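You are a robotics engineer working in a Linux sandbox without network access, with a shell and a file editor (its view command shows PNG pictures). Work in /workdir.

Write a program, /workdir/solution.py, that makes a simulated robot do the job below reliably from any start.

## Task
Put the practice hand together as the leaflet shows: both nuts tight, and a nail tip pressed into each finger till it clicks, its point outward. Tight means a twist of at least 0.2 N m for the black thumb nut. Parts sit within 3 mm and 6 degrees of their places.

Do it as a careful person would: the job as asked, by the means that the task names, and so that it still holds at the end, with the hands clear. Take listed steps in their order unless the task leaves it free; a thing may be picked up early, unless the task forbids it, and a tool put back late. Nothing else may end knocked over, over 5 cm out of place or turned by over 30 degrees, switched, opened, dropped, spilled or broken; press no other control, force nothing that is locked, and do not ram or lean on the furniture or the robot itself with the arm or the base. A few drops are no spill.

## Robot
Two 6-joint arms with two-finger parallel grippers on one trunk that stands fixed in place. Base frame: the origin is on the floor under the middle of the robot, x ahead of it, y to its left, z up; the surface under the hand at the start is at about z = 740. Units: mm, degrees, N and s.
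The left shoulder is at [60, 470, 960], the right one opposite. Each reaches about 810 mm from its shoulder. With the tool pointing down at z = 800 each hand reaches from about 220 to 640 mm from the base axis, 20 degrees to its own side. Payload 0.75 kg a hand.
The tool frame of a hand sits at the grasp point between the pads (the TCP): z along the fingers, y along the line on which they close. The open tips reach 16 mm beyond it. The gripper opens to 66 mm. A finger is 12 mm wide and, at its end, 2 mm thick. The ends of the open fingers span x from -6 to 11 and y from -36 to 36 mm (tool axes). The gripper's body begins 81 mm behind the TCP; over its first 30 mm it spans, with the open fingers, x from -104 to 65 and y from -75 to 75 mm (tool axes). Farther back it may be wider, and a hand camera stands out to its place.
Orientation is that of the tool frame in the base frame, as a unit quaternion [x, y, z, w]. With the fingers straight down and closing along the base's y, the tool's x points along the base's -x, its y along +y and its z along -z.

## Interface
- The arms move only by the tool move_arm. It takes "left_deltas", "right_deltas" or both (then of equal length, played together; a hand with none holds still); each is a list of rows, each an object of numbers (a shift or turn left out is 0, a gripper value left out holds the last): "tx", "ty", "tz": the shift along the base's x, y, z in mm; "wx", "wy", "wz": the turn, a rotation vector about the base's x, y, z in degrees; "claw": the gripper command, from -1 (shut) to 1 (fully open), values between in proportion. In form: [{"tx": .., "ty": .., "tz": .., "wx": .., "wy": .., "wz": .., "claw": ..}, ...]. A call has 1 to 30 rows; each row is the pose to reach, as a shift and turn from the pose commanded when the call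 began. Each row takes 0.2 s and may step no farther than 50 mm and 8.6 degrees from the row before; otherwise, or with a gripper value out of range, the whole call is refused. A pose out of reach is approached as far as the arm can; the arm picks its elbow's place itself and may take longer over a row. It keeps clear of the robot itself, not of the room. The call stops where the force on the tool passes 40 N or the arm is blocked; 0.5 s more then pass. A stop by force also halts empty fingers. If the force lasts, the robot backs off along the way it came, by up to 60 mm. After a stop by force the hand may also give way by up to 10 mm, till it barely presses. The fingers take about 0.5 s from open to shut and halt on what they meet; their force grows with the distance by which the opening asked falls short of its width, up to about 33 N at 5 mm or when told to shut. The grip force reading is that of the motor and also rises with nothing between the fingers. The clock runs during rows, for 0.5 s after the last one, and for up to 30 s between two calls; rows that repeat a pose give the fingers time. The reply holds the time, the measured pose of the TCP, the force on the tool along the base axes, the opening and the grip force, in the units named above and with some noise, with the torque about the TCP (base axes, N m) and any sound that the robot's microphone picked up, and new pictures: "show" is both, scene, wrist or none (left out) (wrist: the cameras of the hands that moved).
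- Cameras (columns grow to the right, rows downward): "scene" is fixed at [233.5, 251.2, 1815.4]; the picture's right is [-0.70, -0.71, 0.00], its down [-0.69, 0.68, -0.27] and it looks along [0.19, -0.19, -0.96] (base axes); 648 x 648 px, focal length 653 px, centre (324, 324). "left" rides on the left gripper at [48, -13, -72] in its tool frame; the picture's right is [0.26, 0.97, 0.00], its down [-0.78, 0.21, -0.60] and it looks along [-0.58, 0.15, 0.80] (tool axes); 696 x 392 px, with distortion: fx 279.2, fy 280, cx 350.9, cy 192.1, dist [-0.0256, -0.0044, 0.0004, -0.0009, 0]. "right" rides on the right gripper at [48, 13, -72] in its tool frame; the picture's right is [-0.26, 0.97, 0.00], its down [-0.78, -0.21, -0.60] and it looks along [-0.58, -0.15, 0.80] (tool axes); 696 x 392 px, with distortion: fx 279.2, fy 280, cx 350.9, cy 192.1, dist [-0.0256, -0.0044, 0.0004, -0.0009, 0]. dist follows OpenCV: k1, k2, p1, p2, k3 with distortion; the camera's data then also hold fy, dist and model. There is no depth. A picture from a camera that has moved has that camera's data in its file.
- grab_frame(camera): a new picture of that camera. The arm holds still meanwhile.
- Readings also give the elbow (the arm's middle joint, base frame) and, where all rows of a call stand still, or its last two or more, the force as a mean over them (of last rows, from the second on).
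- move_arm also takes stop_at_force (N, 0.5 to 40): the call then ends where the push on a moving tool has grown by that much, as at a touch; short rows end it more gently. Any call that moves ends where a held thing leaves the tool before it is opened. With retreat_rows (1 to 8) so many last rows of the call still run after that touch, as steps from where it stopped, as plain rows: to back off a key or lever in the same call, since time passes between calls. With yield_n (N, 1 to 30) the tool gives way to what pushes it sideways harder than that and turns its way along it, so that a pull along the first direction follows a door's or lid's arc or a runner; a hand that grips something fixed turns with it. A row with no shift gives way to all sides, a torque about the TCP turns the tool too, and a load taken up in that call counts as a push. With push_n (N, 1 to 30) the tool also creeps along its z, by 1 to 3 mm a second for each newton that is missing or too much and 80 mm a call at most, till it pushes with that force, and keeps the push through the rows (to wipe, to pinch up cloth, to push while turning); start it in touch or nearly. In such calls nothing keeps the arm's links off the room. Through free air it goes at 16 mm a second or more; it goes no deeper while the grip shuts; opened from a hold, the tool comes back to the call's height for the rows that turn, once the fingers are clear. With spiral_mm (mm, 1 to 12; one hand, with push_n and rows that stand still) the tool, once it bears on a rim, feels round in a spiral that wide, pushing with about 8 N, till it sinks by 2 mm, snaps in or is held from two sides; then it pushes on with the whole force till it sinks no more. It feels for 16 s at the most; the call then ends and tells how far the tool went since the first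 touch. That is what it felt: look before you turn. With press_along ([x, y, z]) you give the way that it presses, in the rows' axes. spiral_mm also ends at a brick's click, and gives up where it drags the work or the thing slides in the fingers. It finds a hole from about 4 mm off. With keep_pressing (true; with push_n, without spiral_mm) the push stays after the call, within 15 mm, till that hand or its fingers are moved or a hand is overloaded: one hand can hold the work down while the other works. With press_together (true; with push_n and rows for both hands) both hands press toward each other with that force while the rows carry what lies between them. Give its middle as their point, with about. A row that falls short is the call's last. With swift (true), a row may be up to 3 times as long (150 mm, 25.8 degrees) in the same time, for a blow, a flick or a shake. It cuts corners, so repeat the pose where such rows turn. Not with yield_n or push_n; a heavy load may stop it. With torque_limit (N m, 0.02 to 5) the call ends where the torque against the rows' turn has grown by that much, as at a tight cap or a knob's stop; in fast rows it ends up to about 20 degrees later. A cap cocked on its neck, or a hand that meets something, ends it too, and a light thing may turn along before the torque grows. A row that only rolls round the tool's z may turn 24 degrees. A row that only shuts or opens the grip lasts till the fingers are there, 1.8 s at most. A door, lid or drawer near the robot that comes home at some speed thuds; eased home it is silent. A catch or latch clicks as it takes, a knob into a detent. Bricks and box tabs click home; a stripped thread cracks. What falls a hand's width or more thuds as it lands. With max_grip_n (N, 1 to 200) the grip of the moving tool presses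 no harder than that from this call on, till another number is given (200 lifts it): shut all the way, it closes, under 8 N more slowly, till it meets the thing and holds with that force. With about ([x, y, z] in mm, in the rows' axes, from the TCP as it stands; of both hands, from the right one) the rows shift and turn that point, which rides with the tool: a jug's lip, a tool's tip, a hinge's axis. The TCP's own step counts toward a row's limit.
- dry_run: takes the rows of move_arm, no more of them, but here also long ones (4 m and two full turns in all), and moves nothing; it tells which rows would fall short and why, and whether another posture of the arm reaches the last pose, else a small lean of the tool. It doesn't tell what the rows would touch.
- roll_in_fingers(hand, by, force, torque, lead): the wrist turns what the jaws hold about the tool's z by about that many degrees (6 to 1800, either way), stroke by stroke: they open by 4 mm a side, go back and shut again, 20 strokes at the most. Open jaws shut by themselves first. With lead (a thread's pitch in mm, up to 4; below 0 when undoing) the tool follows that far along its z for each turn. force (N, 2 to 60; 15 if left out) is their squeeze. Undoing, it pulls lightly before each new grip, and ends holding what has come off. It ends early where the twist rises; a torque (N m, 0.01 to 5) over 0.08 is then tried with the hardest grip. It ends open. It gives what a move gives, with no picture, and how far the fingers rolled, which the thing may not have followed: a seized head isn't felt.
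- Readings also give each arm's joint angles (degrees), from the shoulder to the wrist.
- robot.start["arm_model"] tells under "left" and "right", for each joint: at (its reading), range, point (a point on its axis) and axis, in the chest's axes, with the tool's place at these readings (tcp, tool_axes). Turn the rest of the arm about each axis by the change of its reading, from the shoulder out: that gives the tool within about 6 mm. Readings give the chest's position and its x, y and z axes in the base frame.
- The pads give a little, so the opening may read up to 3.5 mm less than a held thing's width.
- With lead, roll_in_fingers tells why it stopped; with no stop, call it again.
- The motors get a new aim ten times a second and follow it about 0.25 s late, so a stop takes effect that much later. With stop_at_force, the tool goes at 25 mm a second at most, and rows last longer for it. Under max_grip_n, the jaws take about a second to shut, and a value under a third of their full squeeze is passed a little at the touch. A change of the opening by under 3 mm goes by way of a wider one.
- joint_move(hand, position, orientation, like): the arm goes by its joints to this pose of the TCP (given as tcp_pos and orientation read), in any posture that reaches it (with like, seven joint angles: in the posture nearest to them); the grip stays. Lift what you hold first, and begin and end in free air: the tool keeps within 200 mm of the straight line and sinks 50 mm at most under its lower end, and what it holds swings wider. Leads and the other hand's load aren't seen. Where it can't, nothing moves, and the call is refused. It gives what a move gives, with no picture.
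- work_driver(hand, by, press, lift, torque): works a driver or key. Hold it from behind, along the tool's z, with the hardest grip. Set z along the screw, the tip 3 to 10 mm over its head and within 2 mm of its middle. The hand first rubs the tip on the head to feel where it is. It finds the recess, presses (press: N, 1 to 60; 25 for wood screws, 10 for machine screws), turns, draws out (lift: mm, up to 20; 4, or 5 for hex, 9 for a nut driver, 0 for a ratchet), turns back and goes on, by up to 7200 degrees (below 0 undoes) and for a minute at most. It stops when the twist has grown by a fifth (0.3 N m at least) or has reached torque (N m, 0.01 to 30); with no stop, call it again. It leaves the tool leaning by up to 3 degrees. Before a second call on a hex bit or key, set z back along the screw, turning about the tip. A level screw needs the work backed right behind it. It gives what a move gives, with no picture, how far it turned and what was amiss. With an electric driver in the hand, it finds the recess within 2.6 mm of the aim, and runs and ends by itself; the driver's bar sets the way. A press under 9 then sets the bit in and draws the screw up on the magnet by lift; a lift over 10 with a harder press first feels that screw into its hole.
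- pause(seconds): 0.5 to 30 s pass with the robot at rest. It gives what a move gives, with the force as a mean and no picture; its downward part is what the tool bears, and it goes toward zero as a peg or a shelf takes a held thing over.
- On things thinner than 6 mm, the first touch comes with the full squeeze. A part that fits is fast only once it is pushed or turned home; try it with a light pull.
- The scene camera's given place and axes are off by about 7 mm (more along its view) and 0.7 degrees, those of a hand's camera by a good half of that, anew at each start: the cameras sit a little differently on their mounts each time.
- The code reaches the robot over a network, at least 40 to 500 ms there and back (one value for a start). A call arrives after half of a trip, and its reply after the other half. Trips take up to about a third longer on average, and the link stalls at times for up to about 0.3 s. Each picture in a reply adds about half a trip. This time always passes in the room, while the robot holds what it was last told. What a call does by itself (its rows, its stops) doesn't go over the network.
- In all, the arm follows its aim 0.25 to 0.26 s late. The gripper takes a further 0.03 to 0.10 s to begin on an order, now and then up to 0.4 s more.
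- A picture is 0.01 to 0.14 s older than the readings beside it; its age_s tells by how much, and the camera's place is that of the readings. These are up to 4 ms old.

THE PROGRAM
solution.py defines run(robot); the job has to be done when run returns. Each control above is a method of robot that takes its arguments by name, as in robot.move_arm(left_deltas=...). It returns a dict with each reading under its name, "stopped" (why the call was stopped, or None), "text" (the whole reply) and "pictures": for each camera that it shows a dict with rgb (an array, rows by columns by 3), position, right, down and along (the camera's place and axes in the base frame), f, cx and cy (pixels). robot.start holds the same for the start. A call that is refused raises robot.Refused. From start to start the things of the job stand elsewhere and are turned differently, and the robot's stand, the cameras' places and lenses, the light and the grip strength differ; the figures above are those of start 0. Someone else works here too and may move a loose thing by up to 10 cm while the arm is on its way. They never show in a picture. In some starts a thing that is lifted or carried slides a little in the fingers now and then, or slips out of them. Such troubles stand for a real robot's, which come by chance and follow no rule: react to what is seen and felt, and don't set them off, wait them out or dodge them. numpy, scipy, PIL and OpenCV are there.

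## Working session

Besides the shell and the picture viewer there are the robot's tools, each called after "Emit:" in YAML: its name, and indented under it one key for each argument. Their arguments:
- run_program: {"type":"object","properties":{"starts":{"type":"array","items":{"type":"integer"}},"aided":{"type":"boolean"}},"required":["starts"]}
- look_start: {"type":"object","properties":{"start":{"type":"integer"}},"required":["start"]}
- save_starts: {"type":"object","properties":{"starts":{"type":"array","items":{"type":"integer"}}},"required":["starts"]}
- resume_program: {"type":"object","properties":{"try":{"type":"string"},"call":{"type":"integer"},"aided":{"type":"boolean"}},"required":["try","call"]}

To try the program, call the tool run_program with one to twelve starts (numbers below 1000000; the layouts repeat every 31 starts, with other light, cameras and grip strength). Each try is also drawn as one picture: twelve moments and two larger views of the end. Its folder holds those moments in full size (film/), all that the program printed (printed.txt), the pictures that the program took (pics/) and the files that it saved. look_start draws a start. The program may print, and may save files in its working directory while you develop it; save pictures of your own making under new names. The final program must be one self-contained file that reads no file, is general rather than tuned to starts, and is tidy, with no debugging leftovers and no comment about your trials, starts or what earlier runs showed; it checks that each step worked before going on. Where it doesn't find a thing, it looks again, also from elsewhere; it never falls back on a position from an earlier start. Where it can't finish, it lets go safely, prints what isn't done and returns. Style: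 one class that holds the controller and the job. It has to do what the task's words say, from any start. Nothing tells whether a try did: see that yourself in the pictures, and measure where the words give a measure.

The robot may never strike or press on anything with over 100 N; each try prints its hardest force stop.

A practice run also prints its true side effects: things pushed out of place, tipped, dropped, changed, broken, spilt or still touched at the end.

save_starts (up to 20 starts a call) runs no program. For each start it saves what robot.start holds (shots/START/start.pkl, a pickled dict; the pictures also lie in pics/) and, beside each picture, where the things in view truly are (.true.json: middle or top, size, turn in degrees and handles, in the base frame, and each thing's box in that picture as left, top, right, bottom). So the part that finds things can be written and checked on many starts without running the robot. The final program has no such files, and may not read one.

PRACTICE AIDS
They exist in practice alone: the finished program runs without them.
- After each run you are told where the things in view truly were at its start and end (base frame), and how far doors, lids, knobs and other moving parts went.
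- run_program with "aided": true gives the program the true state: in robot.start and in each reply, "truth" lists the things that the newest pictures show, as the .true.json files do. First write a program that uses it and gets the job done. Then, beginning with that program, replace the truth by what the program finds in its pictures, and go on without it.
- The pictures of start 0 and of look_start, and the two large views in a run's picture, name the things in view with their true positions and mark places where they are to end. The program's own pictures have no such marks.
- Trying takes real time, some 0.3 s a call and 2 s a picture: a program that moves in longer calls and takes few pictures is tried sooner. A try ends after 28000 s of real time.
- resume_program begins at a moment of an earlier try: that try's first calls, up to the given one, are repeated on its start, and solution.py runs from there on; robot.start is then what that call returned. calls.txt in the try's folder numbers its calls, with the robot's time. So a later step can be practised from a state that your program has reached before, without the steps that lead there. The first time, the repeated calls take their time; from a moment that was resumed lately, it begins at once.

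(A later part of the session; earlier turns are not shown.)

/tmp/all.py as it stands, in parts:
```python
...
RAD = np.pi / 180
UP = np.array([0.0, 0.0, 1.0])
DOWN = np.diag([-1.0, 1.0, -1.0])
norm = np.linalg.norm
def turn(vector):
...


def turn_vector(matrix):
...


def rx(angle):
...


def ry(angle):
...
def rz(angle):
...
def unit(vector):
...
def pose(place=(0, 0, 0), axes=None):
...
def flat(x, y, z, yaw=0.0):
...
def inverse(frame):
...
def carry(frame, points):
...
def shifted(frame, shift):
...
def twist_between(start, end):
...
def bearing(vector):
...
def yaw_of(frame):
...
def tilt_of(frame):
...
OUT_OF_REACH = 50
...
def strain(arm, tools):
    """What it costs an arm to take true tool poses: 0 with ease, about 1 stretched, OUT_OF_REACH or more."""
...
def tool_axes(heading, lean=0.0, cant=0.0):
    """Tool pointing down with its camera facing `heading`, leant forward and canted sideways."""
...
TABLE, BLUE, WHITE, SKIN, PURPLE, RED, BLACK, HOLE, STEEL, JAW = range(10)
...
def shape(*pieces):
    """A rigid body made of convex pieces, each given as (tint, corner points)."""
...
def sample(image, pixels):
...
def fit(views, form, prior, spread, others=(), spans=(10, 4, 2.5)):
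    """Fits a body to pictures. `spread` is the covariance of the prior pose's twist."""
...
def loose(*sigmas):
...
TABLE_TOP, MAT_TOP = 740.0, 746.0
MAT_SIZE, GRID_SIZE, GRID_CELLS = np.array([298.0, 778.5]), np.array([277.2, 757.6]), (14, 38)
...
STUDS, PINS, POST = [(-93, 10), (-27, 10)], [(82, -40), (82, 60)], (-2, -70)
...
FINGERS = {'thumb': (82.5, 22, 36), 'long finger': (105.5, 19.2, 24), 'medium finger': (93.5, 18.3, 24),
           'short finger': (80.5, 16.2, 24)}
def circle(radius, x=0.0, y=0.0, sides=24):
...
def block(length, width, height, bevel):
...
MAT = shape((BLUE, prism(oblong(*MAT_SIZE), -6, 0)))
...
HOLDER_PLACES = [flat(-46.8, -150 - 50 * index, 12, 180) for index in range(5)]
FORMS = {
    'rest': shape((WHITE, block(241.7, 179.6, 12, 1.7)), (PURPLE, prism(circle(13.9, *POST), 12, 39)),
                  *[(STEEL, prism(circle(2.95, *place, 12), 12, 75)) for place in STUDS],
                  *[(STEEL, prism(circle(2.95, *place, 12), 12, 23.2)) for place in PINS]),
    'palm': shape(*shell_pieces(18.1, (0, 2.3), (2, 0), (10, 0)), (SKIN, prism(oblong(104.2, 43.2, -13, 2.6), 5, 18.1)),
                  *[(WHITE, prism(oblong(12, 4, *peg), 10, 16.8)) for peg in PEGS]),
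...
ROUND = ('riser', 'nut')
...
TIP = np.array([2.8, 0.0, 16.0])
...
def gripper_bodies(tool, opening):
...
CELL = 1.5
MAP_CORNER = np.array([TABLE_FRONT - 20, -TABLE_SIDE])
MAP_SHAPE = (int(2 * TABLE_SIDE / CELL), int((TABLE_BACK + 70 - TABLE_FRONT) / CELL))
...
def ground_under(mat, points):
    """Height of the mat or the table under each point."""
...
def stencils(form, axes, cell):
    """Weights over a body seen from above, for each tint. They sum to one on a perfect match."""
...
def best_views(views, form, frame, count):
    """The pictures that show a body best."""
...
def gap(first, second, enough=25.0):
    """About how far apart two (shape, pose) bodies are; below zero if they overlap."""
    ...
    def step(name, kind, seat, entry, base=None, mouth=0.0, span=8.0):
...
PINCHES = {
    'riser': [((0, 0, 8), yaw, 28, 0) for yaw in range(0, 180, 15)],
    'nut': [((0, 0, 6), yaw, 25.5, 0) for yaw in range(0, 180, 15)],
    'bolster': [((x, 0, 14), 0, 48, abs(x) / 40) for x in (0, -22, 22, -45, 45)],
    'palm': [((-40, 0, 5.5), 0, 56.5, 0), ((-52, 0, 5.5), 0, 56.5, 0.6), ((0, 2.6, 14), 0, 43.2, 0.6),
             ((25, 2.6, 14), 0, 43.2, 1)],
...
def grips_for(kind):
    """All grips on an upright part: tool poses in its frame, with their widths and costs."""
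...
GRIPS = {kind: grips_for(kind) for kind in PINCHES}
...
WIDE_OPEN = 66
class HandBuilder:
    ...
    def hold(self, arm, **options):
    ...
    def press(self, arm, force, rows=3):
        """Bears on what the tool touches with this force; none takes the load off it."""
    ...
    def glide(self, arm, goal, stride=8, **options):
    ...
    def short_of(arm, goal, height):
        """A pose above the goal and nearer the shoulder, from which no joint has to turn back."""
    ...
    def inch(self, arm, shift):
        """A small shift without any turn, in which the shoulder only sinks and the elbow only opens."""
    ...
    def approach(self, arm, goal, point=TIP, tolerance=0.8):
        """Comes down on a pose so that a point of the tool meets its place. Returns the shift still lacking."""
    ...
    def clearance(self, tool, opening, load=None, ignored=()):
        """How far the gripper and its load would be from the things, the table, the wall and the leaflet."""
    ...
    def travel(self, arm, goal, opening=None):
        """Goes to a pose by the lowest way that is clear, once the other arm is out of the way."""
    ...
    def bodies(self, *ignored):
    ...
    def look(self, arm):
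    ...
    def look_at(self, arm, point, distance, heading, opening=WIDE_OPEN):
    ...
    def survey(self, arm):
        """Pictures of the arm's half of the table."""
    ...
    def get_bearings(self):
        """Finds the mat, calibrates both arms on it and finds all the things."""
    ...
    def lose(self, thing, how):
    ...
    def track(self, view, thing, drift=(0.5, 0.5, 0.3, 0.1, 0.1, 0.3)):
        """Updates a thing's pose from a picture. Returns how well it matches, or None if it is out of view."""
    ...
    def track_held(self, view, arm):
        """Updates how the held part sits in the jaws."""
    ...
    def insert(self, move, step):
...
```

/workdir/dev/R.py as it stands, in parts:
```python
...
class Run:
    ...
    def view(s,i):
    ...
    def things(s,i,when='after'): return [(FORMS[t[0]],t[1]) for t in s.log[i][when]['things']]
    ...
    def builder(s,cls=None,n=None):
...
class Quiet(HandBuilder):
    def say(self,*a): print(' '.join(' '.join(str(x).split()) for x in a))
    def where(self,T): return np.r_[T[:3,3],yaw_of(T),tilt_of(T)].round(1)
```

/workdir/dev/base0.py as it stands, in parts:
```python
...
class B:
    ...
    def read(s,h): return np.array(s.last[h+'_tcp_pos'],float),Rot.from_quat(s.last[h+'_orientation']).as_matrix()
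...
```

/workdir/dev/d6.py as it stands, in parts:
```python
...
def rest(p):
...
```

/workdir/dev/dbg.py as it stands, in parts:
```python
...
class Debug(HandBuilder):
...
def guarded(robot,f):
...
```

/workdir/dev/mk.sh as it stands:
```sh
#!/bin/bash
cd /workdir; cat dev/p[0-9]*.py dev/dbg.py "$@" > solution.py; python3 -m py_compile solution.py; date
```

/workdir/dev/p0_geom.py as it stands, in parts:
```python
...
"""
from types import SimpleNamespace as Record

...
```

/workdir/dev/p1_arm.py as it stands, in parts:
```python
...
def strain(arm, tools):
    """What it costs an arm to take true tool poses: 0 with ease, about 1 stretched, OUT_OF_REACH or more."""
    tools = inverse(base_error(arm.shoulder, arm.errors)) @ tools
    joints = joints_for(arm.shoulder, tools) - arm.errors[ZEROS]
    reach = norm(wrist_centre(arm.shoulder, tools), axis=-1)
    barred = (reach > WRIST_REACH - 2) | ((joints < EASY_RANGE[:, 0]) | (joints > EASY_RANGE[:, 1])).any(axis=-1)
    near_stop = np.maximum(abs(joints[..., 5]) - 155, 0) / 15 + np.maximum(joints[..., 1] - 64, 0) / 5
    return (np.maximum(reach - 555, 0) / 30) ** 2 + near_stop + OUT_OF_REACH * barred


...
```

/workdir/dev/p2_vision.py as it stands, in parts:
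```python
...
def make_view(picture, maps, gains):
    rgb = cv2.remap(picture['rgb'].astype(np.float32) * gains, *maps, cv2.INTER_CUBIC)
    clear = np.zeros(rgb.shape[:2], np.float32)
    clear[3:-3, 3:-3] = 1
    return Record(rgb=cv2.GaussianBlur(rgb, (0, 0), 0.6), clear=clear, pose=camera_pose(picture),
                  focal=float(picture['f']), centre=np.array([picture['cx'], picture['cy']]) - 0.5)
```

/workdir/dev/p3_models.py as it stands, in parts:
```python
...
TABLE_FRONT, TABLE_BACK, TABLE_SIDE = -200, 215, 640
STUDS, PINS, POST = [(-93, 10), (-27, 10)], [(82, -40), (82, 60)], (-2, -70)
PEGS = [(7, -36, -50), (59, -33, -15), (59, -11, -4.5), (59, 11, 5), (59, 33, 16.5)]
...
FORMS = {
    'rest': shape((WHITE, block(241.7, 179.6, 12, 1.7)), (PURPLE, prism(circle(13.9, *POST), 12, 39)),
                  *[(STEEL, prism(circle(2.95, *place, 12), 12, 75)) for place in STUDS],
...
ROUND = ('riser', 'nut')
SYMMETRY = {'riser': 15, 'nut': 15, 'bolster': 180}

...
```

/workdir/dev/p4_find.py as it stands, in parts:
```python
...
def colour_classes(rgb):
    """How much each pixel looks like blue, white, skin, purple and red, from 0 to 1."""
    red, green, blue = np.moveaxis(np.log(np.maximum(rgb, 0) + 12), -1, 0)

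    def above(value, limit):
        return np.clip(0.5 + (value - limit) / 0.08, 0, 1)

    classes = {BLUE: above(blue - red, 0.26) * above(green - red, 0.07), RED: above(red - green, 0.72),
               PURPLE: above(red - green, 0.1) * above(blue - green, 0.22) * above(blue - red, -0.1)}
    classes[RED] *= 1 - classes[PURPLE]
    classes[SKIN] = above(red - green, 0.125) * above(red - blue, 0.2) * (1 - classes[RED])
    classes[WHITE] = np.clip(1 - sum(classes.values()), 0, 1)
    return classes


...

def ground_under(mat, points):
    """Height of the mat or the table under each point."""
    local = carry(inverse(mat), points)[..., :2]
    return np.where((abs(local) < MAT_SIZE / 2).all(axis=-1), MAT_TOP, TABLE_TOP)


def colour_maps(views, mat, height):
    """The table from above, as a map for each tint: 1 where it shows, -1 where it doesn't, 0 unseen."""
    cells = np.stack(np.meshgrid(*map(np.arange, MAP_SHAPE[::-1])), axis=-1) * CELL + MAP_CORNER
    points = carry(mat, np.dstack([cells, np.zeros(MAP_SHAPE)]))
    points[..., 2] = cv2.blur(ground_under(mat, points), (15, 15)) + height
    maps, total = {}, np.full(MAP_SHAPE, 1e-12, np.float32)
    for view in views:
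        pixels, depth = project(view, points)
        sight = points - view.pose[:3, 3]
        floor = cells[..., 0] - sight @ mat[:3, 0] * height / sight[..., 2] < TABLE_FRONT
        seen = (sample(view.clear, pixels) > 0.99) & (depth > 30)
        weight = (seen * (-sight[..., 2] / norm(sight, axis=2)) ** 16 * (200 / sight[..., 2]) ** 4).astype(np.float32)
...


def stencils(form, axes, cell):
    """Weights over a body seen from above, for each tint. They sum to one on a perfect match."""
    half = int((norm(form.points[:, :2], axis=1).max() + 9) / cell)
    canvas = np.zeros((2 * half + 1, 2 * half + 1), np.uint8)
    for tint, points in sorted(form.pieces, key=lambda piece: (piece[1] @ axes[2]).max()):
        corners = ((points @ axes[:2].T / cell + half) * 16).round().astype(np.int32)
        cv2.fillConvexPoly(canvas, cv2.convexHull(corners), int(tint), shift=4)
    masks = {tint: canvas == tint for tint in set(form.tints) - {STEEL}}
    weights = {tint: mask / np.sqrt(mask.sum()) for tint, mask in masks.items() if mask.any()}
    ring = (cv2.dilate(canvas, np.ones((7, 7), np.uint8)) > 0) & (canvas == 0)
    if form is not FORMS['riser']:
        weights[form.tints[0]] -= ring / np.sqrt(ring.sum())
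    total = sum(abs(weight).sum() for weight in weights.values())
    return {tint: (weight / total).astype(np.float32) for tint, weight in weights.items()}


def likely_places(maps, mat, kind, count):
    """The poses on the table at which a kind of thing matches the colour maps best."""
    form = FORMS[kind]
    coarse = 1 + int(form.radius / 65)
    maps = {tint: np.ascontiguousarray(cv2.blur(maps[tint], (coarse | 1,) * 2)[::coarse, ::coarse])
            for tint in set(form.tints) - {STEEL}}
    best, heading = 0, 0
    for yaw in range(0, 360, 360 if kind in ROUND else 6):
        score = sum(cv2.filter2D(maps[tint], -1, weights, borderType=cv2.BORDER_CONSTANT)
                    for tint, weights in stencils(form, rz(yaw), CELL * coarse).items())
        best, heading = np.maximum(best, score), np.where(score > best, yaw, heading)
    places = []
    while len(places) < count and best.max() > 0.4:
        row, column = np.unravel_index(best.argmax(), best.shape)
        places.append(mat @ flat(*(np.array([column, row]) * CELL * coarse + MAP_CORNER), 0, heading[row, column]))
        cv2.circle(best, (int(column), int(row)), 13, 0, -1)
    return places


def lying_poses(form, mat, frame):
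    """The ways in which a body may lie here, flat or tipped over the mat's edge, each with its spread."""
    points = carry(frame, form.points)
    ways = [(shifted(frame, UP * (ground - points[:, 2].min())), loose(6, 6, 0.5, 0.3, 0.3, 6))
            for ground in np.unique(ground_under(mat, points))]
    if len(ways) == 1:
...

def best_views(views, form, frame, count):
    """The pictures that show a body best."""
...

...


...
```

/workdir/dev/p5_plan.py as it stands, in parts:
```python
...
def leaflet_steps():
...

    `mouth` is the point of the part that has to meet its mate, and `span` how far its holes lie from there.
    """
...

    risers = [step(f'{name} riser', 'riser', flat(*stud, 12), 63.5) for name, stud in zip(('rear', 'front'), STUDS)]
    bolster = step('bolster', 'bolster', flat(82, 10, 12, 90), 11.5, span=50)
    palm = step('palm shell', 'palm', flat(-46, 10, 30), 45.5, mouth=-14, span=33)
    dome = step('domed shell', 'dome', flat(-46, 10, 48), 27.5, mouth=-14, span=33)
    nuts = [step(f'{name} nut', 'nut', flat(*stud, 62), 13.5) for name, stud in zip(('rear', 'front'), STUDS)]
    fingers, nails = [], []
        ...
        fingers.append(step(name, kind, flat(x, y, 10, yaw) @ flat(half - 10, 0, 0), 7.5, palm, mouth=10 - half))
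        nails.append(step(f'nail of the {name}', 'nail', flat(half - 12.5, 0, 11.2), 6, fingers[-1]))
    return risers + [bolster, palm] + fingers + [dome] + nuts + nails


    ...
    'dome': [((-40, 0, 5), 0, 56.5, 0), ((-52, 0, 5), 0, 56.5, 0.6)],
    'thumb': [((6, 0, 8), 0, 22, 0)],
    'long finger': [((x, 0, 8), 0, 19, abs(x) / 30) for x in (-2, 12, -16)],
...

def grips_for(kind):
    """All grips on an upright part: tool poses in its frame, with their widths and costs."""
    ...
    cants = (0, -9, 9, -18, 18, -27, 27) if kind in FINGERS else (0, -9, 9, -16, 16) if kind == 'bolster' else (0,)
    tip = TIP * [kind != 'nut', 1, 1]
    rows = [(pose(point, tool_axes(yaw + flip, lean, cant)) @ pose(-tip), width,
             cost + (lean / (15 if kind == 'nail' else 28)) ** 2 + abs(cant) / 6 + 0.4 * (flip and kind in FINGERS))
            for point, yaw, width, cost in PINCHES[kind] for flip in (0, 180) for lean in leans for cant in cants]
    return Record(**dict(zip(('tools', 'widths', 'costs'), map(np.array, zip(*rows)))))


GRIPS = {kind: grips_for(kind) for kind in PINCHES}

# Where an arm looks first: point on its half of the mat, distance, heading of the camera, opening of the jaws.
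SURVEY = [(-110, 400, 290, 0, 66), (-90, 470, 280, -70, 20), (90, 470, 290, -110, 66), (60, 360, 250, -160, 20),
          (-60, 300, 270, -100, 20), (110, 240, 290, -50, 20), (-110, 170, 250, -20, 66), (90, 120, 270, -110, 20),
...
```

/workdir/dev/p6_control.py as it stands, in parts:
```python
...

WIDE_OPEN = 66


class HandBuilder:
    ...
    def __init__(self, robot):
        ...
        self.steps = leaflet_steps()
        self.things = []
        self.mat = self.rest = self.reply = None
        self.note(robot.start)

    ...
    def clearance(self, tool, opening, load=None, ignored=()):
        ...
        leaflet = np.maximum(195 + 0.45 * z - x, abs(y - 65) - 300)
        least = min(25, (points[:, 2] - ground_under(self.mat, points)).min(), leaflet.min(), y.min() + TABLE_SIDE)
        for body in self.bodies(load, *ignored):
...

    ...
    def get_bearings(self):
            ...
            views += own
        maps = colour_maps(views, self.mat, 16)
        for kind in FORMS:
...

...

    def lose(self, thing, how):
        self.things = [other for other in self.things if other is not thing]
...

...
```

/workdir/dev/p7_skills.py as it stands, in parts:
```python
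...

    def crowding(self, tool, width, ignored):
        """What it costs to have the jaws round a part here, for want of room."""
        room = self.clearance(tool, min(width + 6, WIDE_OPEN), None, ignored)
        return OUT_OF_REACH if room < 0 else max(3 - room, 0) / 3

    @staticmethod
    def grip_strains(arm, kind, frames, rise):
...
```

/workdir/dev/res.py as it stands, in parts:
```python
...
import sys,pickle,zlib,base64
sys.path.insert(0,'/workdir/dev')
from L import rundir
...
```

```bash
cd /workdir && python3 - <<'E'
def sub(p,a,b,new):
    s=open(p).read(); i=s.index(a); j=s.index(b,i) if b else len(s); open(p,'w').write(s[:i]+new+s[j:])
def rep(p,a,new):
    s=open(p).read(); assert a in s,a; open(p,'w').write(s.replace(a,new))
open('/workdir/dev/ed.py','w').write('''def path(n):
    import glob; return glob.glob(f'/workdir/dev/p{n}_*.py')[0]
def sub(n,a,b,new):
    p=path(n); s=open(p).read(); i=s.index(a); j=s.index(b,i+1) if b else len(s); open(p,'w').write(s[:i]+new+s[j:])
def rep(n,a,new):
    p=path(n); s=open(p).read(); assert a in s,a; open(p,'w').write(s.replace(a,new))
''')
import sys; sys.path.insert(0,'/workdir/dev')
from ed import *
rep(2,"""    rgb = cv2.remap(picture['rgb'].astype(np.float32) * gains, *maps, cv2.INTER_CUBIC)
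""","""    raw = picture['rgb'].astype(np.float32)
    rgb = raw * (1 + (gains - 1) * np.minimum((255 - raw.min(axis=2, keepdims=True)) / 20, 1))
    red, green, blue = np.moveaxis(rgb, 2, 0)
    clipped = raw[..., 0] > 250
    red[clipped] = np.maximum(red, green * (green / (blue + 1)) ** 1.4)[clipped]
    rgb = cv2.remap(rgb, *maps, cv2.INTER_CUBIC)
""")
rep(4,"np.log(np.maximum(rgb, 0) + 12)","np.log(np.maximum(rgb, 0) + np.maximum(rgb - 200, 0) ** 2 / 70 + 12)")
sub(4,"def ground_under","    maps, total",'''def ground_under(slabs, points):
    """Height under each point of the table or of the (pose of the top, size) slabs that lie on it."""
    heights = np.full(points.shape[:-1], TABLE_TOP)
    for top, size in slabs:
        heights[(abs(carry(inverse(top), points)[..., :2]) < size / 2).all(axis=-1)] = top[2, 3]
    return heights


def colour_maps(views, slabs, height):
    """The table from above, as a map for each tint: 1 where it shows, -1 where it doesn't, 0 unseen."""
    mat = slabs[0][0]
    cells = np.stack(np.meshgrid(*map(np.arange, MAP_SHAPE[::-1])), axis=-1) * CELL + MAP_CORNER
    points = carry(mat, np.dstack([cells, np.zeros(MAP_SHAPE)]))
    points[..., 2] = cv2.blur(ground_under(slabs, points), (15, 15)) + height
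''')
sub(4,"def stencils","def best_views",'''def stencils(form, axes, cell):
    """Weights over a body seen from above, for each tint. They sum to one on a perfect match."""
    half = int((norm(form.points @ axes[:2].T, axis=1).max() + 9) / cell)
    canvas = np.zeros((2 * half + 1, 2 * half + 1), np.uint8)
    for tint, points in sorted(form.pieces, key=lambda piece: (piece[1] @ axes[2]).max()):
        corners = ((points @ axes[:2].T / cell + half) * 16).round().astype(np.int32)
        cv2.fillConvexPoly(canvas, cv2.convexHull(corners), int(tint), shift=4)
    masks = {tint: canvas == tint for tint in set(form.tints) - {STEEL}}
    weights = {tint: mask / np.sqrt(mask.sum()) for tint, mask in masks.items() if mask.any()}
    ring = (cv2.dilate(canvas, np.ones((7, 7), np.uint8)) > 0) & (canvas == 0)
    if set(weights) != {WHITE, HOLE}:
        weights[form.tints[0]] -= ring / np.sqrt(ring.sum())
    total = sum(abs(weight).sum() for weight in weights.values())
    return {tint: (weight / total).astype(np.float32) for tint, weight in weights.items()}


def likely_places(maps, mat, kind, side, count):
    """The poses on the table at which a kind of thing, turned onto one side, matches the colour maps best."""
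    form = FORMS[kind]
    coarse = 1 + int(form.radius / 65)
    maps = {tint: np.ascontiguousarray(cv2.blur(maps[tint], (coarse | 1,) * 2)[::coarse, ::coarse])
            for tint in set(form.tints) - {STEEL}}
    best, heading = 0, 0
    for yaw in range(0, 360, 360 if kind in ROUND and side[2, 2] > 0.9 else 6 if form.radius > 25 else 15):
        score = sum(cv2.filter2D(maps[tint], -1, weights, borderType=cv2.BORDER_CONSTANT)
                    for tint, weights in stencils(form, rz(yaw) @ side, CELL * coarse).items())
        best, heading = np.maximum(best, score), np.where(score > best, yaw, heading)
    places = []
    while len(places) < count and best.max() > 0.4:
        row, column = np.unravel_index(best.argmax(), best.shape)
        spot = np.array([column, row]) * CELL * coarse + MAP_CORNER
        places.append(mat @ pose([*spot, 0], rz(heading[row, column]) @ side))
        cv2.circle(best, (int(column), int(row)), 13, 0, -1)
    return places


def lying_poses(form, slabs, frame):
    """The ways in which a body may lie here, flat or tipped over a slab's edge, each with its spread."""
    points = carry(frame, form.points)
    grounds = np.unique(ground_under(slabs, points))
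    rocking = 0.3 if tilt_of(frame) < 5 else 8
    ways = [(shifted(frame, UP * (ground - points[:, 2].min())), loose(6, 6, 0.5, rocking, rocking, 6))
            for ground in grounds[[0, -1]]]
    if len(grounds) == 1:
        return ways[:1]
    top, size = next(slab for slab in slabs if slab[0][2, 3] == grounds[-1])
    middle, drop = carry(frame, form.middle), np.ptp(grounds)
    local = carry(inverse(top), middle)[:2]
    axis = np.argmax(abs(local) - size / 2)
    outward = top[:3, axis] * np.sign(local[axis])
    overhang = abs(local[axis]) - size[axis] / 2
    extent = ((points - middle) @ outward).max()
    ways = [way for way, possible in zip(ways, (overhang > extent - 6, overhang < 0.2 * extent + 4)) if possible]
    for lying in {max(extent + overhang + change, 1.5 * drop) for change in ((-6, 0) if extent < 25 else (0,))}:
        if lying > 0.6 * extent:
            axes = turn(np.cross(UP, outward) * np.arcsin(drop / lying) / RAD)
            tipped = pose(middle, axes) @ shifted(frame, -middle)
            lowest = carry(tipped, form.points)[:, 2].min()
            ways.append((shifted(tipped, UP * (grounds[0] - lowest)), loose(6, 6, 1.2, 6, 6, 6)))
    return ways


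''')
rep(3,"SYMMETRY = {","""# The sides on which each kind can lie, the right one first.
SIDES = {kind: [rx(0)] for kind in FORMS}
SIDES.update({kind: [rx(0), rx(90), rx(-90), rx(180)] for kind in FINGERS})
SIDES.update({kind: [rx(0), ry(90)] for kind in ROUND}, nail=[rx(0), ry(22), ry(-40), rx(46), rx(-46), rx(180)])
SYMMETRY = {""")
rep(3,"STUDS, PINS","PLATE_SIZE, PLATE_TOP = np.array([241.7, 179.6]), 12\nSTUDS, PINS")
rep(3,"block(241.7, 179.6, 12, 1.7)","block(*PLATE_SIZE, PLATE_TOP, 1.7)")
sub(5,"SURVEY = ",None,"""SURVEY = [(-120, 440, 300, 0, 66), (-150, 340, 280, -20, 20), (-70, 200, 290, -40, 66), (-70, 90, 280, -130, 20),
          (-160, 100, 310, -190, 20), (90, 0, 310, -190, 20), (170, 40, 310, -190, 20), (100, 220, 290, -50, 20),
          (50, 360, 290, -120, 20), (0, 510, 310, -110, 20), (130, 470, 310, -180, 20), (230, 350, 290, -190, 66)]
""")
sub(5,"    'thumb': [((6","    'nail'","""    **{kind: [((10 - length / 2, 0, 3.5), 0, 13.2, 0), ((6 - length / 2, 0, 3.5), 0, 13.2, 0.4),
              ((tang + 10 - length / 2, 0, 7.5), 0, width, 0.3), ((length / 2 - 32, 0, 7), 0, width, 0.4)]
       for kind, (length, width, tang) in FINGERS.items()},
""")
rep(5,"""cost + (lean / (15 if kind == 'nail' else 28)) ** 2 + abs(cant) / 6 + 0.4 * (flip and kind in FINGERS))
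            for point, yaw, width, cost in PINCHES[kind] for flip in (0, 180) for lean in leans for cant in cants]""",
"""cost + (lean / (15 if kind == 'nail' else 28)) ** 2 + abs(cant) / 6)
            for point, yaw, width, cost in PINCHES[kind] for flip in (0, 180) for lean in leans for cant in cants
            if width > 14 or not cant]""")
rep(6,"ground_under(self.mat, points)","ground_under([(self.mat, MAT_SIZE)], points)")
sub(6,"        maps = colour_maps","    def lose(",'''        self.identify(views)

    def slabs(self):
        plate = [(self.rest.pose @ pose(UP * PLATE_TOP), PLATE_SIZE)] if self.rest else []
        return [(self.mat, MAT_SIZE)] + plate

    def lacking(self, kind):
        wanted = max(1, sum(step.kind == kind for step in self.steps))
        return wanted - sum(thing.kind == kind for thing in self.things)

    def identify(self, views):
        """Adds the things that aren't known yet and show in the pictures, the large and the plain cases first."""
        if not self.rest:
            self.admit(self.matches(views, colour_maps(views, self.slabs(), 16), 'rest', np.eye(3)), 0.6)
            self.rest = next((thing for thing in self.things if thing.kind == 'rest'), None)
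        maps, found = colour_maps(views, self.slabs(), 14), []
        for kinds in (('palm', 'dome', 'bolster'), FINGERS, ('riser', 'nut', 'nail')):
            for kind in filter(self.lacking, kinds):
                found += self.matches(views, maps, kind, np.eye(3))
            self.admit(found, 0.8 if kinds is FINGERS else 0.68)
        for kind in filter(self.lacking, FORMS):
            for side in SIDES[kind][1:]:
                found += self.matches(views, maps, kind, side)
        self.admit(found, 0.62)
        self.hunches = [match.pose[:3, 3] for match in sorted(found, key=lambda match: -match.score)
                        if self.lacking(match.kind) and self.is_free(match.form, match.pose)]

    def is_free(self, form, frame):
        return all(gap((form, frame), body, 0) > -4 for body in self.bodies())

    def matches(self, views, maps, kind, side):
        """Fits of a kind of thing at the places where the colour maps suggest it."""
        form, found, others = FORMS[kind], [], self.bodies() + [(MAT, self.mat)]
        for place in likely_places(maps, self.mat, kind, side, self.lacking(kind) + 5):
            ways = lying_poses(form, self.slabs(), place)
            if kind == 'nail':
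                ways = [(self.mat @ holder, loose(1, 1, 0.5, 0.3, 0.3, 2)) for holder in HOLDER_PLACES
                        if norm((self.mat @ holder - place)[:2, 3]) < 10] or ways
            chosen = best_views(views, form, ways[0][0], 3)
            if chosen and self.is_free(form, ways[0][0]):
                best = max((fit(chosen, form, *way, others, (7, 3.5, 2.5)) for way in ways), key=lambda one: one.score)
                found.append(Record(kind=kind, form=form, step=None, **vars(best)))
        return found

    def admit(self, matches, least):
        for match in sorted(matches, key=lambda match: -match.score):
            if match.score > least and self.lacking(match.kind) and self.is_free(match.form, match.pose):
                self.things.append(match)
                self.say('found', match.kind, round(match.score, 2), self.where(match.pose))  #D

''')
E
cat > dev/t13.py <<'E'
from R import *
import time
for a in sys.argv[1:]:
    n,st=a.split(':'); r=Run(n,st); b=r.builder(); last=max(i for i in r.idx if not all(abs(e).sum()>0 for e in r.log[i]['before']['errors'])); vs=[r.view(i) for i in r.idx if i<=last]
    b.say=lambda *a:0; t=time.time(); b.identify(vs)
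    print(a,round(time.time()-t),' '.join(f"{t.kind[:3]}{t.score*100:.0f}"+(f"/{tilt_of(t.pose):.0f}" if tilt_of(t.pose)>3 else '') for t in b.things),[k for k in FORMS if b.lacking(k)])
E
python3 dev/t13.py 10:5 10:8 10:15 11:23 11:54 11:85 11:116
```

```text
10:5 17 res95 dom99 bol95 pal82 lon96 med95 thu95 sho94/5 med94 nai100 nai99 nai98 nai98 nai98 ris95 nut81/38 ris79 nut75 []
10:8 16 res96 dom98 pal79 bol75/6 thu96 sho96 med94 lon92 med90 nai99 nai98 nai97 nai97 nai96 nut80 nut78 ris70 ris70 []
10:15 21 res97 dom98 bol96 pal81 med99 sho98 med95 thu92 nai99 nai99 nai99 nai98 nai94 nut84 nut79 ris72 lon77/81 ris72 []
11:23 23 res96 dom97 bol92 pal82 thu98 lon96 med95 med91 nai99 nai97 ris96 nai96 nai96 nai95 nut83 nut82/10 ris76 sho70/172 []
11:54 16 res94 dom94 bol93 pal80 thu97 med97 lon94 med93 sho89/5 nai98 nai98 nai98 nai97 nai95 ris93 nut83 nut81/11 ris75 []
11:85 17 res95 dom97 bol85 pal79 thu97 med97 lon96 med90 sho89/5 nai99 nai99 nai98 nai97 nai96 ris91 nut84 nut79/12 ris74 []
11:116 24 res97 dom99 bol96 pal82 thu99 med94 lon94 med90 nai99 nai98 nai98 nai97 nai96 ris95 nut83 ris79 nut78/9 sho64/172 []
```

```bash
cd /workdir && cat > dev/p7_choose.py <<'E'

    # ------------------------------------------------------------ choosing grips and places

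    def seat_of(self, step):
        """Where a step's part belongs now."""
        if step.base is None:
            return self.rest.pose @ step.seat
        return (step.base.part.pose if step.base.part else self.seat_of(step.base)) @ step.seat

    def free_spots(self, thing, kept_clear=()):
        """Poses in which a part can be put down flat on the mat, with room for the jaws round it."""
        taken = np.ones(MAP_SHAPE, np.uint8)
        for form, frame in self.bodies(thing) + list(kept_clear):
            corners = (carry(inverse(self.mat) @ frame, form.points)[:, :2] - MAP_CORNER) / CELL
            cv2.fillConvexPoly(taken, cv2.convexHull(corners.round().astype(np.int32)), 0)
        room = cv2.distanceTransform(taken, cv2.DIST_L2, 3) * CELL
        spots = SPOTS[::12] if thing.kind in ROUND else SPOTS
        across = np.stack(np.meshgrid(np.linspace(-1, 1, 7), (-1, 0, 1), 0), axis=-1).reshape(-1, 3)
        points = (thing.form.middle + across * thing.form.half) @ spots[:, :2, :3].transpose(0, 2, 1)
        points += spots[:, None, :2, 3]
        room = sample(room, (points - MAP_CORNER) / CELL).min(axis=1)
        good = (abs(points) < MAT_SIZE / 2 - 4).all(axis=(1, 2)) & (room > 16)
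        spots = (self.mat @ spots[good, None] @ turns_of(thing.kind)[:6 if thing.kind in ROUND else 1:6])[:, 0]
        chosen = self.dice.permutation(len(spots))[:500]
        return spots[chosen], np.maximum(40 - room[good][chosen], 0) / 50

    def crowding(self, thing, frame, grip, width, ignored):
        """What it costs to have the jaws round a part here, for want of room."""
        if min(gap(body, (thing.form, pose()), 0) for body in gripper_bodies(grip, width + 1)) < -0.3:
            return OUT_OF_REACH
        room = self.clearance(frame @ grip, min(width + 5, WIDE_OPEN), None, ignored)
        return OUT_OF_REACH if room < 0 else max(3 - room, 0) / 6

    def plan(self, thing, step=None, kept_clear=()):
        """The first move of the easiest way for a part to its seat, or without a step to any free spot.

        Where no single grip will do, the part is put down on the mat and gripped anew, twice at most.
        """
        grips, turns = GRIPS[thing.kind], turns_of(thing.kind)
        spots, spot_costs = self.free_spots(thing, kept_clear) if thing.kind != 'nail' else (turns[:0], [])
        seats = self.seat_of(step) @ turns if step else turns[:0]
        frames = np.concatenate([[thing.pose], seats, spots])
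        at_seat, at_spot = slice(1, 1 + len(seats)), slice(1 + len(seats), None)
        tools = frames[None] @ grips.tools[:, None]
        raised = tools.copy()
        raised[..., 2, 3] += 25
        raised[:, at_seat, 2, 3] += step.entry - 15 if step else 0
        costs = np.array([np.maximum(strain(arm, tools), strain(arm, raised)) for arm in self.arms])
        costs[..., at_seat] += grips.seating[:, None]
        checked, ignored = set(), [thing] + ([step.base.part] if step and step.kind == 'nail' else [])
        while len(checked) < 150:
            to_go = np.r_[OUT_OF_REACH, np.zeros(len(seats)), np.add(spot_costs, OUT_OF_REACH * bool(step))]
            for legs in range(3):
                onward = costs + to_go
                totals = costs + (grips.costs + onward.min(axis=2))[..., None]
                if totals[..., 0].min() < RELAY_COST * (legs + 1):
                    break
                to_go[at_spot] = np.minimum(to_go[at_spot], totals.min(axis=(0, 1))[at_spot] + spot_costs + RELAY_COST)
            hand, row = np.unravel_index(totals[..., 0].argmin(), totals.shape[:2])
            column, cost = onward[hand, row].argmin(), totals[hand, row, 0]
            if cost >= OUT_OF_REACH:
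                break
            needed = {(row, 0), (row, column)}
            if step and column > len(seats):
                next_grip = np.unravel_index(totals[..., column].argmin(), totals.shape[:2])
                needed |= {(next_grip[1], column), (next_grip[1], onward[next_grip].argmin())}
            if needed <= checked:
                return Record(cost=cost, arm=self.arms[hand], thing=thing, grip=grips.tools[row], ignored=ignored,
                              width=grips.widths[row], goal=frames[column],
                              turn=turns[column - 1] if column <= len(seats) else None)
            for row, column in needed - checked:
                costs[:, row, column] += self.crowding(thing, frames[column], grips.tools[row], grips.widths[row],
                                                       ignored)
            checked |= needed
        return Record(cost=OUT_OF_REACH, thing=thing)
E
rm dev/p7_skills.py
cat > dev/p8_skills.py <<'E'

    # ------------------------------------------------------------ handling parts

    def room_for_jaws(self, tool, move):
        """How wide to open the jaws round a part."""
        for spare in (20, 15, 11, 8, 6):
            opening = min(move.width + spare, WIDE_OPEN)
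            if self.clearance(shifted(tool, 1.5 * UP), opening, None, move.ignored) > min(spare / 5, 3):
                break
        return opening

    def pick(self, move):
        """Grips a part and lifts it. Returns False if it lies so differently that the plan has to be renewed."""
        arm, thing = move.arm, move.thing
        planned = thing.pose @ move.grip
        self.travel(arm, self.short_of(arm, planned, 12) @ pose([0, 0, -26]), WIDE_OPEN)
        if (self.track(self.look(arm), thing, (2, 2, 0.5, 1, 1, 2)) or 0) < 0.6:
            self.lose(thing, 'is not where it was')
        goal = thing.pose @ move.grip
        if norm(twist_between(planned, goal)) > 8:
            return False
        self.hold(arm, opening=self.room_for_jaws(goal, move))
        miss = self.approach(arm, goal, tolerance=0.6 if thing.kind == 'nail' else 1.2)
        if norm(miss) > 4:
            raise RuntimeError(f'the jaws did not get round the {thing.kind}')
        self.hold(arm, opening=0, max_grip_n=FIRM_GRIP)
        self.say('   closed', arm.width, self.reply[arm.name + '_grip_force'], twist_between(arm.tool, goal))  #D
        if not -5 < arm.width - move.width < 4:
            raise RuntimeError(f'the jaws missed the {thing.kind}')
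        arm.held, thing.local, thing.width = thing, inverse(arm.tool) @ thing.pose, arm.width
        thing.local[1, 3] -= carry(thing.local @ move.grip, TIP)[1]
        self.glide(arm, shifted(arm.tool, UP * 20), 4)
        return True

    def release(self, move):
        arm = move.arm
        self.press(arm, 0 * UP, 1)
        arm.held = None
        self.hold(arm, opening=self.room_for_jaws(arm.tool, move))
        self.glide(arm, arm.tool @ pose([0, 0, -32]), 5)
        self.hold(arm, opening=WIDE_OPEN)

    def set_down(self, move):
        arm, thing = move.arm, move.thing
        goal = move.goal @ inverse(thing.local)
        self.travel(arm, self.short_of(arm, goal, 15))
        self.glide(arm, goal, 3)
        self.release(move)
        thing.pose = flat(*thing.pose[:2, 3], MAT_TOP, yaw_of(thing.pose))
        if (self.track(self.look(arm), thing, (2, 2, 0.5, 0.5, 0.5, 3)) or 0) < 0.6:
            self.lose(thing, 'does not lie as it was put down')

    def offset(self, thing, step):
        """How far the mouth of a part is from where it belongs."""
        return carry(thing.pose, step.mouth) - carry(self.seat_of(step), step.mouth)

    def insert(self, move, step):
        """Brings the held part over its studs, pins, peg or socket and slides it on."""
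        arm, thing = move.arm, move.thing

        def tool_at(height):
            return shifted(self.seat_of(step) @ move.turn, UP * height) @ inverse(thing.local)

        self.travel(arm, self.short_of(arm, tool_at(step.entry), 16))
        for attempt in range(9):
            view = self.look(arm)
            self.track_held(view, arm)
            self.track(view, step.base.part if step.base else self.rest)
            goal = shifted(tool_at(step.entry + 1), rz(137 * attempt) @ [0.25 * max(attempt - 2, 0), 0, 0])
            miss = self.approach(arm, goal, carry(thing.local, step.mouth), 0.45)
            if norm(miss[:2]) < 1.5:
                self.inch(arm, miss - 3.5 * UP)
                self.say('  enter', self.offset(thing, step), arm.force)  #D
                if self.offset(thing, step)[2] > step.entry - 1.5:
                    self.press(arm, -3 * UP - 4 * unit(self.offset(thing, step) * [1, 1, 0]))
                    self.say('  pushed', self.offset(thing, step), arm.force)  #D
                if self.offset(thing, step)[2] < step.entry - 1.5:
                    self.glide(arm, tool_at(max(step.entry - 7, step.stop)), 1.5)
                    self.track_held(self.look(arm), arm)
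                    self.say('  in', self.offset(thing, step), twist_between(self.seat_of(step) @ move.turn, thing.pose)[3:], arm.force)  #D
                    offset = self.offset(thing, step)
                    if offset[2] < step.entry - 2.5 and norm(offset[:2]) < 2.5:
                        break
            self.glide(arm, shifted(arm.tool, UP * (step.entry + 3 - self.offset(thing, step)[2])), 3)
            self.glide(arm, self.short_of(arm, tool_at(step.entry), 16))
        else:
            raise RuntimeError(f'the {step.name} does not go on')
        if self.offset(thing, step)[2] > step.stop + 2:
            self.glide(arm, tool_at(step.stop), 4)
        self.press(arm, -3 * UP)
        self.say('  seated', self.offset(thing, step), arm.force)  #D

    def confirm(self, move, step):
        """Checks in a picture that the part sits where it belongs."""
        view, thing = self.look(move.arm), move.thing
        thing.pose = shifted(self.seat_of(step) @ move.turn, UP * step.stop)
        self.track(view, self.rest)
        thing.pose = shifted(self.seat_of(step) @ move.turn, UP * step.stop)
        thing.spread = loose(0.4, 0.4, 1, 1, 1, 1.5)
        score = self.track(view, thing)
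        self.say('  final', twist_between(self.seat_of(step) @ move.turn, thing.pose))  #D
        if (score or 0) < 0.55:
            self.lose(thing, 'is not on its seat')
        step.part, thing.step = thing, step

    def search(self, kind):
        """Looks for a kind of thing where it was last seen, where there was a hint of it, then everywhere."""
        for point in [self.last_seen] * (self.last_seen is not None) + self.hunches[:3]:
            if self.lacking(kind):
                arm = min(self.arms, key=lambda one: norm(one.shoulder - point))
                heading = bearing(point - arm.shoulder)
                self.identify([self.look_at(arm, point, 240, heading + change) for change in (-110, 0, 110)])
        self.last_seen = None
        for arm in self.arms:
            if self.lacking(kind):
                self.identify(self.survey(arm))
        if self.lacking(kind):
            raise RuntimeError(f'a {kind} is not to be found')

    def fit_part(self, step):
        for _ in range(6):
            self.search(step.kind)
            move = min((self.plan(thing, step) for thing in self.things if thing.kind == step.kind and not thing.step),
                       key=lambda one: one.cost)
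            if move.cost >= OUT_OF_REACH:
                raise RuntimeError(f'the {step.name} is out of reach')
            self.say('MOVE', step.name, round(move.cost, 1), move.arm.name, carry(move.grip, TIP), turn_vector(move.grip[:3, :3] @ DOWN).round(), self.where(move.goal), 'relay' * (move.turn is None))  #D
            if not self.pick(move):
                continue
            if move.turn is None:
                self.set_down(move)
                continue
            self.insert(move, step)
            self.after_insert(move, step)  #D
            self.release(move)
            self.confirm(move, step)
            return

    def back_off(self):
        for arm in self.arms:
            if not arm.parked:
                arm.held = None
                self.hold(arm, opening=min(arm.width + 8, WIDE_OPEN))
                self.glide(arm, arm.tool @ pose([0, 0, -30]))
E
python3 - <<'E'
import sys; sys.path.insert(0,'/workdir/dev')
from ed import *
rep(6,"WIDE_OPEN = 66\n","WIDE_OPEN, FIRM_GRIP = 66, 60\nRELAY_COST = 3\n")
rep(6,"self.things = []\n        self.mat = self.rest = self.reply = None","self.things, self.hunches = [], []\n        self.mat = self.rest = self.reply = self.last_seen = None\n        self.dice = np.random.default_rng(0)")
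sub(5,"    `mouth` is","    risers =",'''    `mouth` is the point of the part that has to meet its mate. It slides on till it is `stop` mm above its seat.
    """
    def step(name, kind, seat, entry, base=None, mouth=0.0, stop=0.0):
        return Record(name=name, kind=kind, seat=seat, entry=entry, base=base, mouth=np.array([mouth, 0, 0]),
                      stop=stop, part=None)

''')
rep(5,", span=50",""); rep(5,", span=33","")
rep(5,"flat(*stud, 62), 13.5)","flat(*stud, 62), 13.5, stop=8)")
rep(5,"6, fingers[-1])","6, fingers[-1], stop=2)")
sub(5,"    tip = TIP *","GRIPS =",'''    rows = []
    for point, yaw, width, cost in PINCHES[kind]:
        overhang = abs(point[0] + FINGERS[kind][0] / 2 - 10) / 12 if kind in FINGERS else 0
        rows += [(pose(point, tool_axes(yaw + flip, lean, cant)) @ pose(-TIP), width,
                  cost + (lean / (15 if kind == 'nail' else 28)) ** 2 + abs(cant) / 6,
                  OUT_OF_REACH if cant else overhang)
                 for flip in (0, 180) for lean in leans for cant in cants if width > 14 or not cant]
    return Record(**dict(zip(('tools', 'widths', 'costs', 'seating'), map(np.array, zip(*rows)))))


def turns_of(kind):
    """The turns that leave a part looking the same."""
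    return np.array([flat(0, 0, 0, yaw) for yaw in range(0, 360, SYMMETRY.get(kind, 360))])


SPOTS = np.array([flat(x, y, 0, yaw) for x in range(-125, 126, 25) for y in range(-350, 351, 25)
                  for yaw in range(0, 360, 30)])
''')
rep(7,"""        spots = (self.mat @ spots[good, None] @ turns_of(thing.kind)[:6 if thing.kind in ROUND else 1:6])[:, 0]
        chosen = self.dice.permutation(len(spots))[:500]
        return spots[chosen], np.maximum(40 - room[good][chosen], 0) / 50
""","""        chosen = self.dice.permutation(np.nonzero(good)[0])[:400]
        return self.mat @ spots[chosen], np.maximum(40 - room[chosen], 0) / 50
""")
rep(1,"near_stop = np.maximum(abs(joints[..., 5]) - 155, 0) / 15 +","near_stop = np.interp(abs(joints[..., 5]), (0, 155, 170), (0, 0.2, 1.2)) +")
E
cat > dev/e7.py <<'E'
def after(self,move,step):
    if step.kind=='nail':
        for f in (8,16,24):
            self.press(move.arm,-f*UP); self.say('  press',f,self.offset(move.thing,step),move.arm.force,move.arm.width)
            if 'click' in self.reply['text']: break
Debug.after_insert=after
def go(self):
    if self.mat is None: self.get_bearings()
    for step in self.steps:
        if step.part or step.base and not step.base.part: continue
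        for k in range(3):
            try:
                self.fit_part(step); break
            except RuntimeError as e:
                self.say('TROUBLE',e)
                if any(a.held for a in self.arms): return
                self.back_off()
def run(robot): guarded(robot,go)
E
cat > dev/t1.py <<'E'
import sys,time; sys.path.insert(0,'/workdir/dev')
from R import *
r=Run(11,85); b=r.builder(); vs=[r.view(i) for i in r.idx[:20]]
b.say=lambda *a:0; b.identify(vs); b.dice=np.random.default_rng(0)
for step in b.steps:
  for k in range(4):
    t=time.time()
    m=min((b.plan(th,step) for th in b.things if th.kind==step.kind and not th.step),key=lambda m:m.cost)
    if m.cost>=50: print(step.name,'none'); break
    print(step.name,round(m.cost,2),m.arm.name,carry(m.grip,TIP),round(180-tilt_of(m.grip)),b.room_for_jaws(m.thing.pose@m.grip,m),b.room_for_jaws(m.goal@m.grip,m),b.where(m.goal),round(time.time()-t,2))
    m.thing.pose=m.goal
    if m.turn is not None: m.thing.step=step; step.part=m.thing; break
E
python3 dev/t1.py
```

```text
rear riser 0.01 left [0. 0. 8.] 0 48 48 [412.4 108.6 758.1 -11.9   0.2] 0.17
front riser 0.47 left [0. 0. 8.] 18 48 48 [415.9  42.7 758.2 -56.9   0.2] 0.1
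bolster 3.24 left [-45.   0.  14.] 31 66 66 [421.8 -66.1 758.3   3.1   0.2] 0.13
palm shell 0.27 left [-40.    0.    5.5] 0 66 66 [414.9  61.7 776.2 -86.9   0.2] 0.05
thumb 1.16 right [-31.25   0.     3.5 ] 18 33.2 24.2 [ 356.4   31.5  786.  -136.9    0.2] 0.5
index finger 0.39 right [-36.75   0.     3.5 ] 10 33.2 24.2 [ 377.5  -34.9  786.2 -101.9    0.2] 0.95
middle finger 1.0 right [-42.75   0.     3.5 ] 18 33.2 19.2 [406.  -40.5 786.2 -91.4   0.2] 0.49
ring finger none
little finger 2.56 right [-30.25   0.     3.5 ] 25 28.2 24.2 [461.1 -23.9 786.4 -70.4   0.2] 0.48
domed shell 2.29 left [-40.   0.   5.] 25 66 66 [414.8  61.7 794.2 -86.9   0.2] 0.07
rear nut 0.01 left [0. 0. 6.] 0 45.5 45.5 [412.2 108.7 808.1  33.1   0.2] 0.29
front nut 0.81 right [0. 0. 6.] 25 45.5 45.5 [415.8  42.8 808.2  18.1   0.2] 0.13
nail of the thumb 0.51 right [-0.5  0.   0.5] 10 34 34 [ 335.4   11.8  797.2 -136.9    0.2] 0.03
nail of the index finger 0.07 right [-0.5  0.   0.5] 0 34 22 [ 370.4  -68.4  797.4 -101.9    0.2] 0.04
nail of the middle finger 0.1 right [-0.5  0.   0.5] 0 34 22 [404.9 -80.7 797.5 -91.4   0.2] 0.03
nail of the ring finger 0.53 right [-0.5  0.   0.5] 0 34 22 [438.9 -66.9 797.6 -81.9   0.2] 0.03
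nail of the little finger 2.07 right [-0.5  0.   0.5] 10 34 34 [470.4 -50.  797.6 -70.4   0.2] 0.01
```

```bash
cd /workdir && python3 - <<'E'
import sys; sys.path.insert(0,'/workdir/dev')
from ed import *
sub(7,"    def crowding","    def plan",'''    def crowding(self, tool, width, ignored):
        """What it costs to have the jaws round a part here, for want of room."""
        room = self.clearance(tool, min(width + 5, WIDE_OPEN), None, ignored)
        return OUT_OF_REACH if room < 0 else max(3 - room, 0) / 6

''')
rep(7,"""                costs[:, row, column] += self.crowding(thing, frames[column], grips.tools[row], grips.widths[row],
                                                       ignored)
""","""                costs[:, row, column] += self.crowding(tools[row, column], grips.widths[row], ignored)
                if DBG: print(row, column, cost, costs[:, row, column])  #D
""")
rep(5,"""    return Record(**dict(zip(('tools',""","""    floor = FORMS[kind].points[:, 2].min()
    rows = [row for row in rows if all(
        carry(frame, form.points)[:, 2].min() > floor and gap((form, frame), (FORMS[kind], pose()), 0) > -0.3
        for form, frame in gripper_bodies(row[0], row[1] + 1))]
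    return Record(**dict(zip(('tools',""")
rep(5,"""    \"\"\"All grips on an upright part: tool poses in its frame, with their widths and costs.\"\"\"""","""    \"\"\"All grips on an upright part: tool poses in its frame, widths, costs, and further costs at its seat.\"\"\"""")
rep(5,"def grips_for(kind)","@lru_cache(None)\ndef grips_for(kind)")
rep(5,"GRIPS = {kind: grips_for(kind) for kind in PINCHES}\n","DBG = 0  #D\n")
rep(7,"GRIPS[thing.kind]","grips_for(thing.kind)")
rep(0,"from types import","from functools import lru_cache\nfrom types import")
E
sed -i 's/    t=time.time()$/    t=time.time(); sys.modules["V"].DBG=step.name=="ring finger"/' dev/t1.py; python3 dev/t1.py | awk 'NR<16 || NR%25==0 || /finger/' | head -40
```

```text
rear riser 0.01 left [0. 0. 8.] 0 48 48 [412.4 108.6 758.1 -11.9   0.2] 0.18
front riser 0.47 left [0. 0. 8.] 18 48 48 [415.9  42.7 758.2 -56.9   0.2] 0.07
bolster 3.24 left [-45.   0.  14.] 31 66 66 [421.8 -66.1 758.3   3.1   0.2] 0.15
palm shell 0.27 left [-40.    0.    5.5] 0 66 66 [414.9  61.7 776.2 -86.9   0.2] 0.07
thumb 1.16 right [-31.25   0.     3.5 ] 18 33.2 24.2 [ 356.4   31.5  786.  -136.9    0.2] 0.3
index finger 0.39 right [-36.75   0.     3.5 ] 10 33.2 24.2 [ 377.5  -34.9  786.2 -101.9    0.2] 0.53
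middle finger 1.0 right [-42.75   0.     3.5 ] 18 33.2 19.2 [406.  -40.5 786.2 -91.4   0.2] 0.3
3 1 5.520485614739281 [114.62  50.46]
17 0 5.520485614739281 [143.21   0.56]
3 210 5.520485614739281 [170.06   0.2 ]
17 210 5.520485614739281 [254.36   0.42]
16 1 5.63730178279663 [119.1  50.1]
15 0 5.63730178279663 [134.76   0.97]
15 355 5.63730178279663 [137.14  50.06]
16 355 5.63730178279663 [174.4    0.38]
39 1 6.609617876597447 [68.93  0.89]
28 157 7.027240366414554 [234.92   0.37]
24 237 7.038880215098224 [194.58   0.22]
15 171 7.052837249411848 [213.1    0.36]
17 17 7.089122700086286 [101.41   0.44]
27 0 7.134825031478224 [134.38   0.93]
ring finger none
little finger 2.56 right [-30.25   0.     3.5 ] 25 28.2 24.2 [461.1 -23.9 786.4 -70.4   0.2] 0.31
nail of the index finger 0.07 right [-0.5  0.   0.5] 0 34 22 [ 370.4  -68.4  797.4 -101.9    0.2] 0.02
nail of the middle finger 0.1 right [-0.5  0.   0.5] 0 34 22 [404.9 -80.7 797.5 -91.4   0.2] 0.02
nail of the ring finger 0.53 right [-0.5  0.   0.5] 0 34 22 [438.9 -66.9 797.6 -81.9   0.2] 0.02
nail of the little finger 2.07 right [-0.5  0.   0.5] 10 34 34 [470.4 -50.  797.6 -70.4   0.2] 0.01
```

```bash
cd /workdir && python3 - <<'E'
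import sys; sys.path.insert(0,'/workdir/dev')
from ed import *
sub(7,"            if needed <= checked:","        return Record(cost=OUT_OF_REACH, thing",'''            extra = {pair: self.crowding(tools[pair], grips.widths[pair[0]], ignored) for pair in needed - checked}
            if sum(extra.values()) < 0.01 + len(checked) / 20:
                return Record(cost=cost, arm=self.arms[hand], thing=thing, grip=grips.tools[row], ignored=ignored,
                              width=grips.widths[row], goal=frames[column],
                              turn=turns[column - 1] if column <= len(seats) else None)
            for (row, column), cost in extra.items():
                costs[:, row, column] += cost
            checked |= needed
''')
rep(5,"DBG = 0  #D\n","")
E
sed -i 's/; sys.modules.*//' dev/t1.py; python3 dev/t1.py | grep "^ring"; dev/mk.sh dev/e7.py
```

```text
ring finger 6.64 right [-36.75   0.     3.5 ] 31 24.2 24.2 [ 493.5 -260.7  746.    60.4    0. ] 0.23
ring finger 1.97 right [-40.75   0.     3.5 ] 18 33.2 19.2 [434.2 -33.  786.3 -81.9   0.2] 0.22
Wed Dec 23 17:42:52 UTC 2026
```

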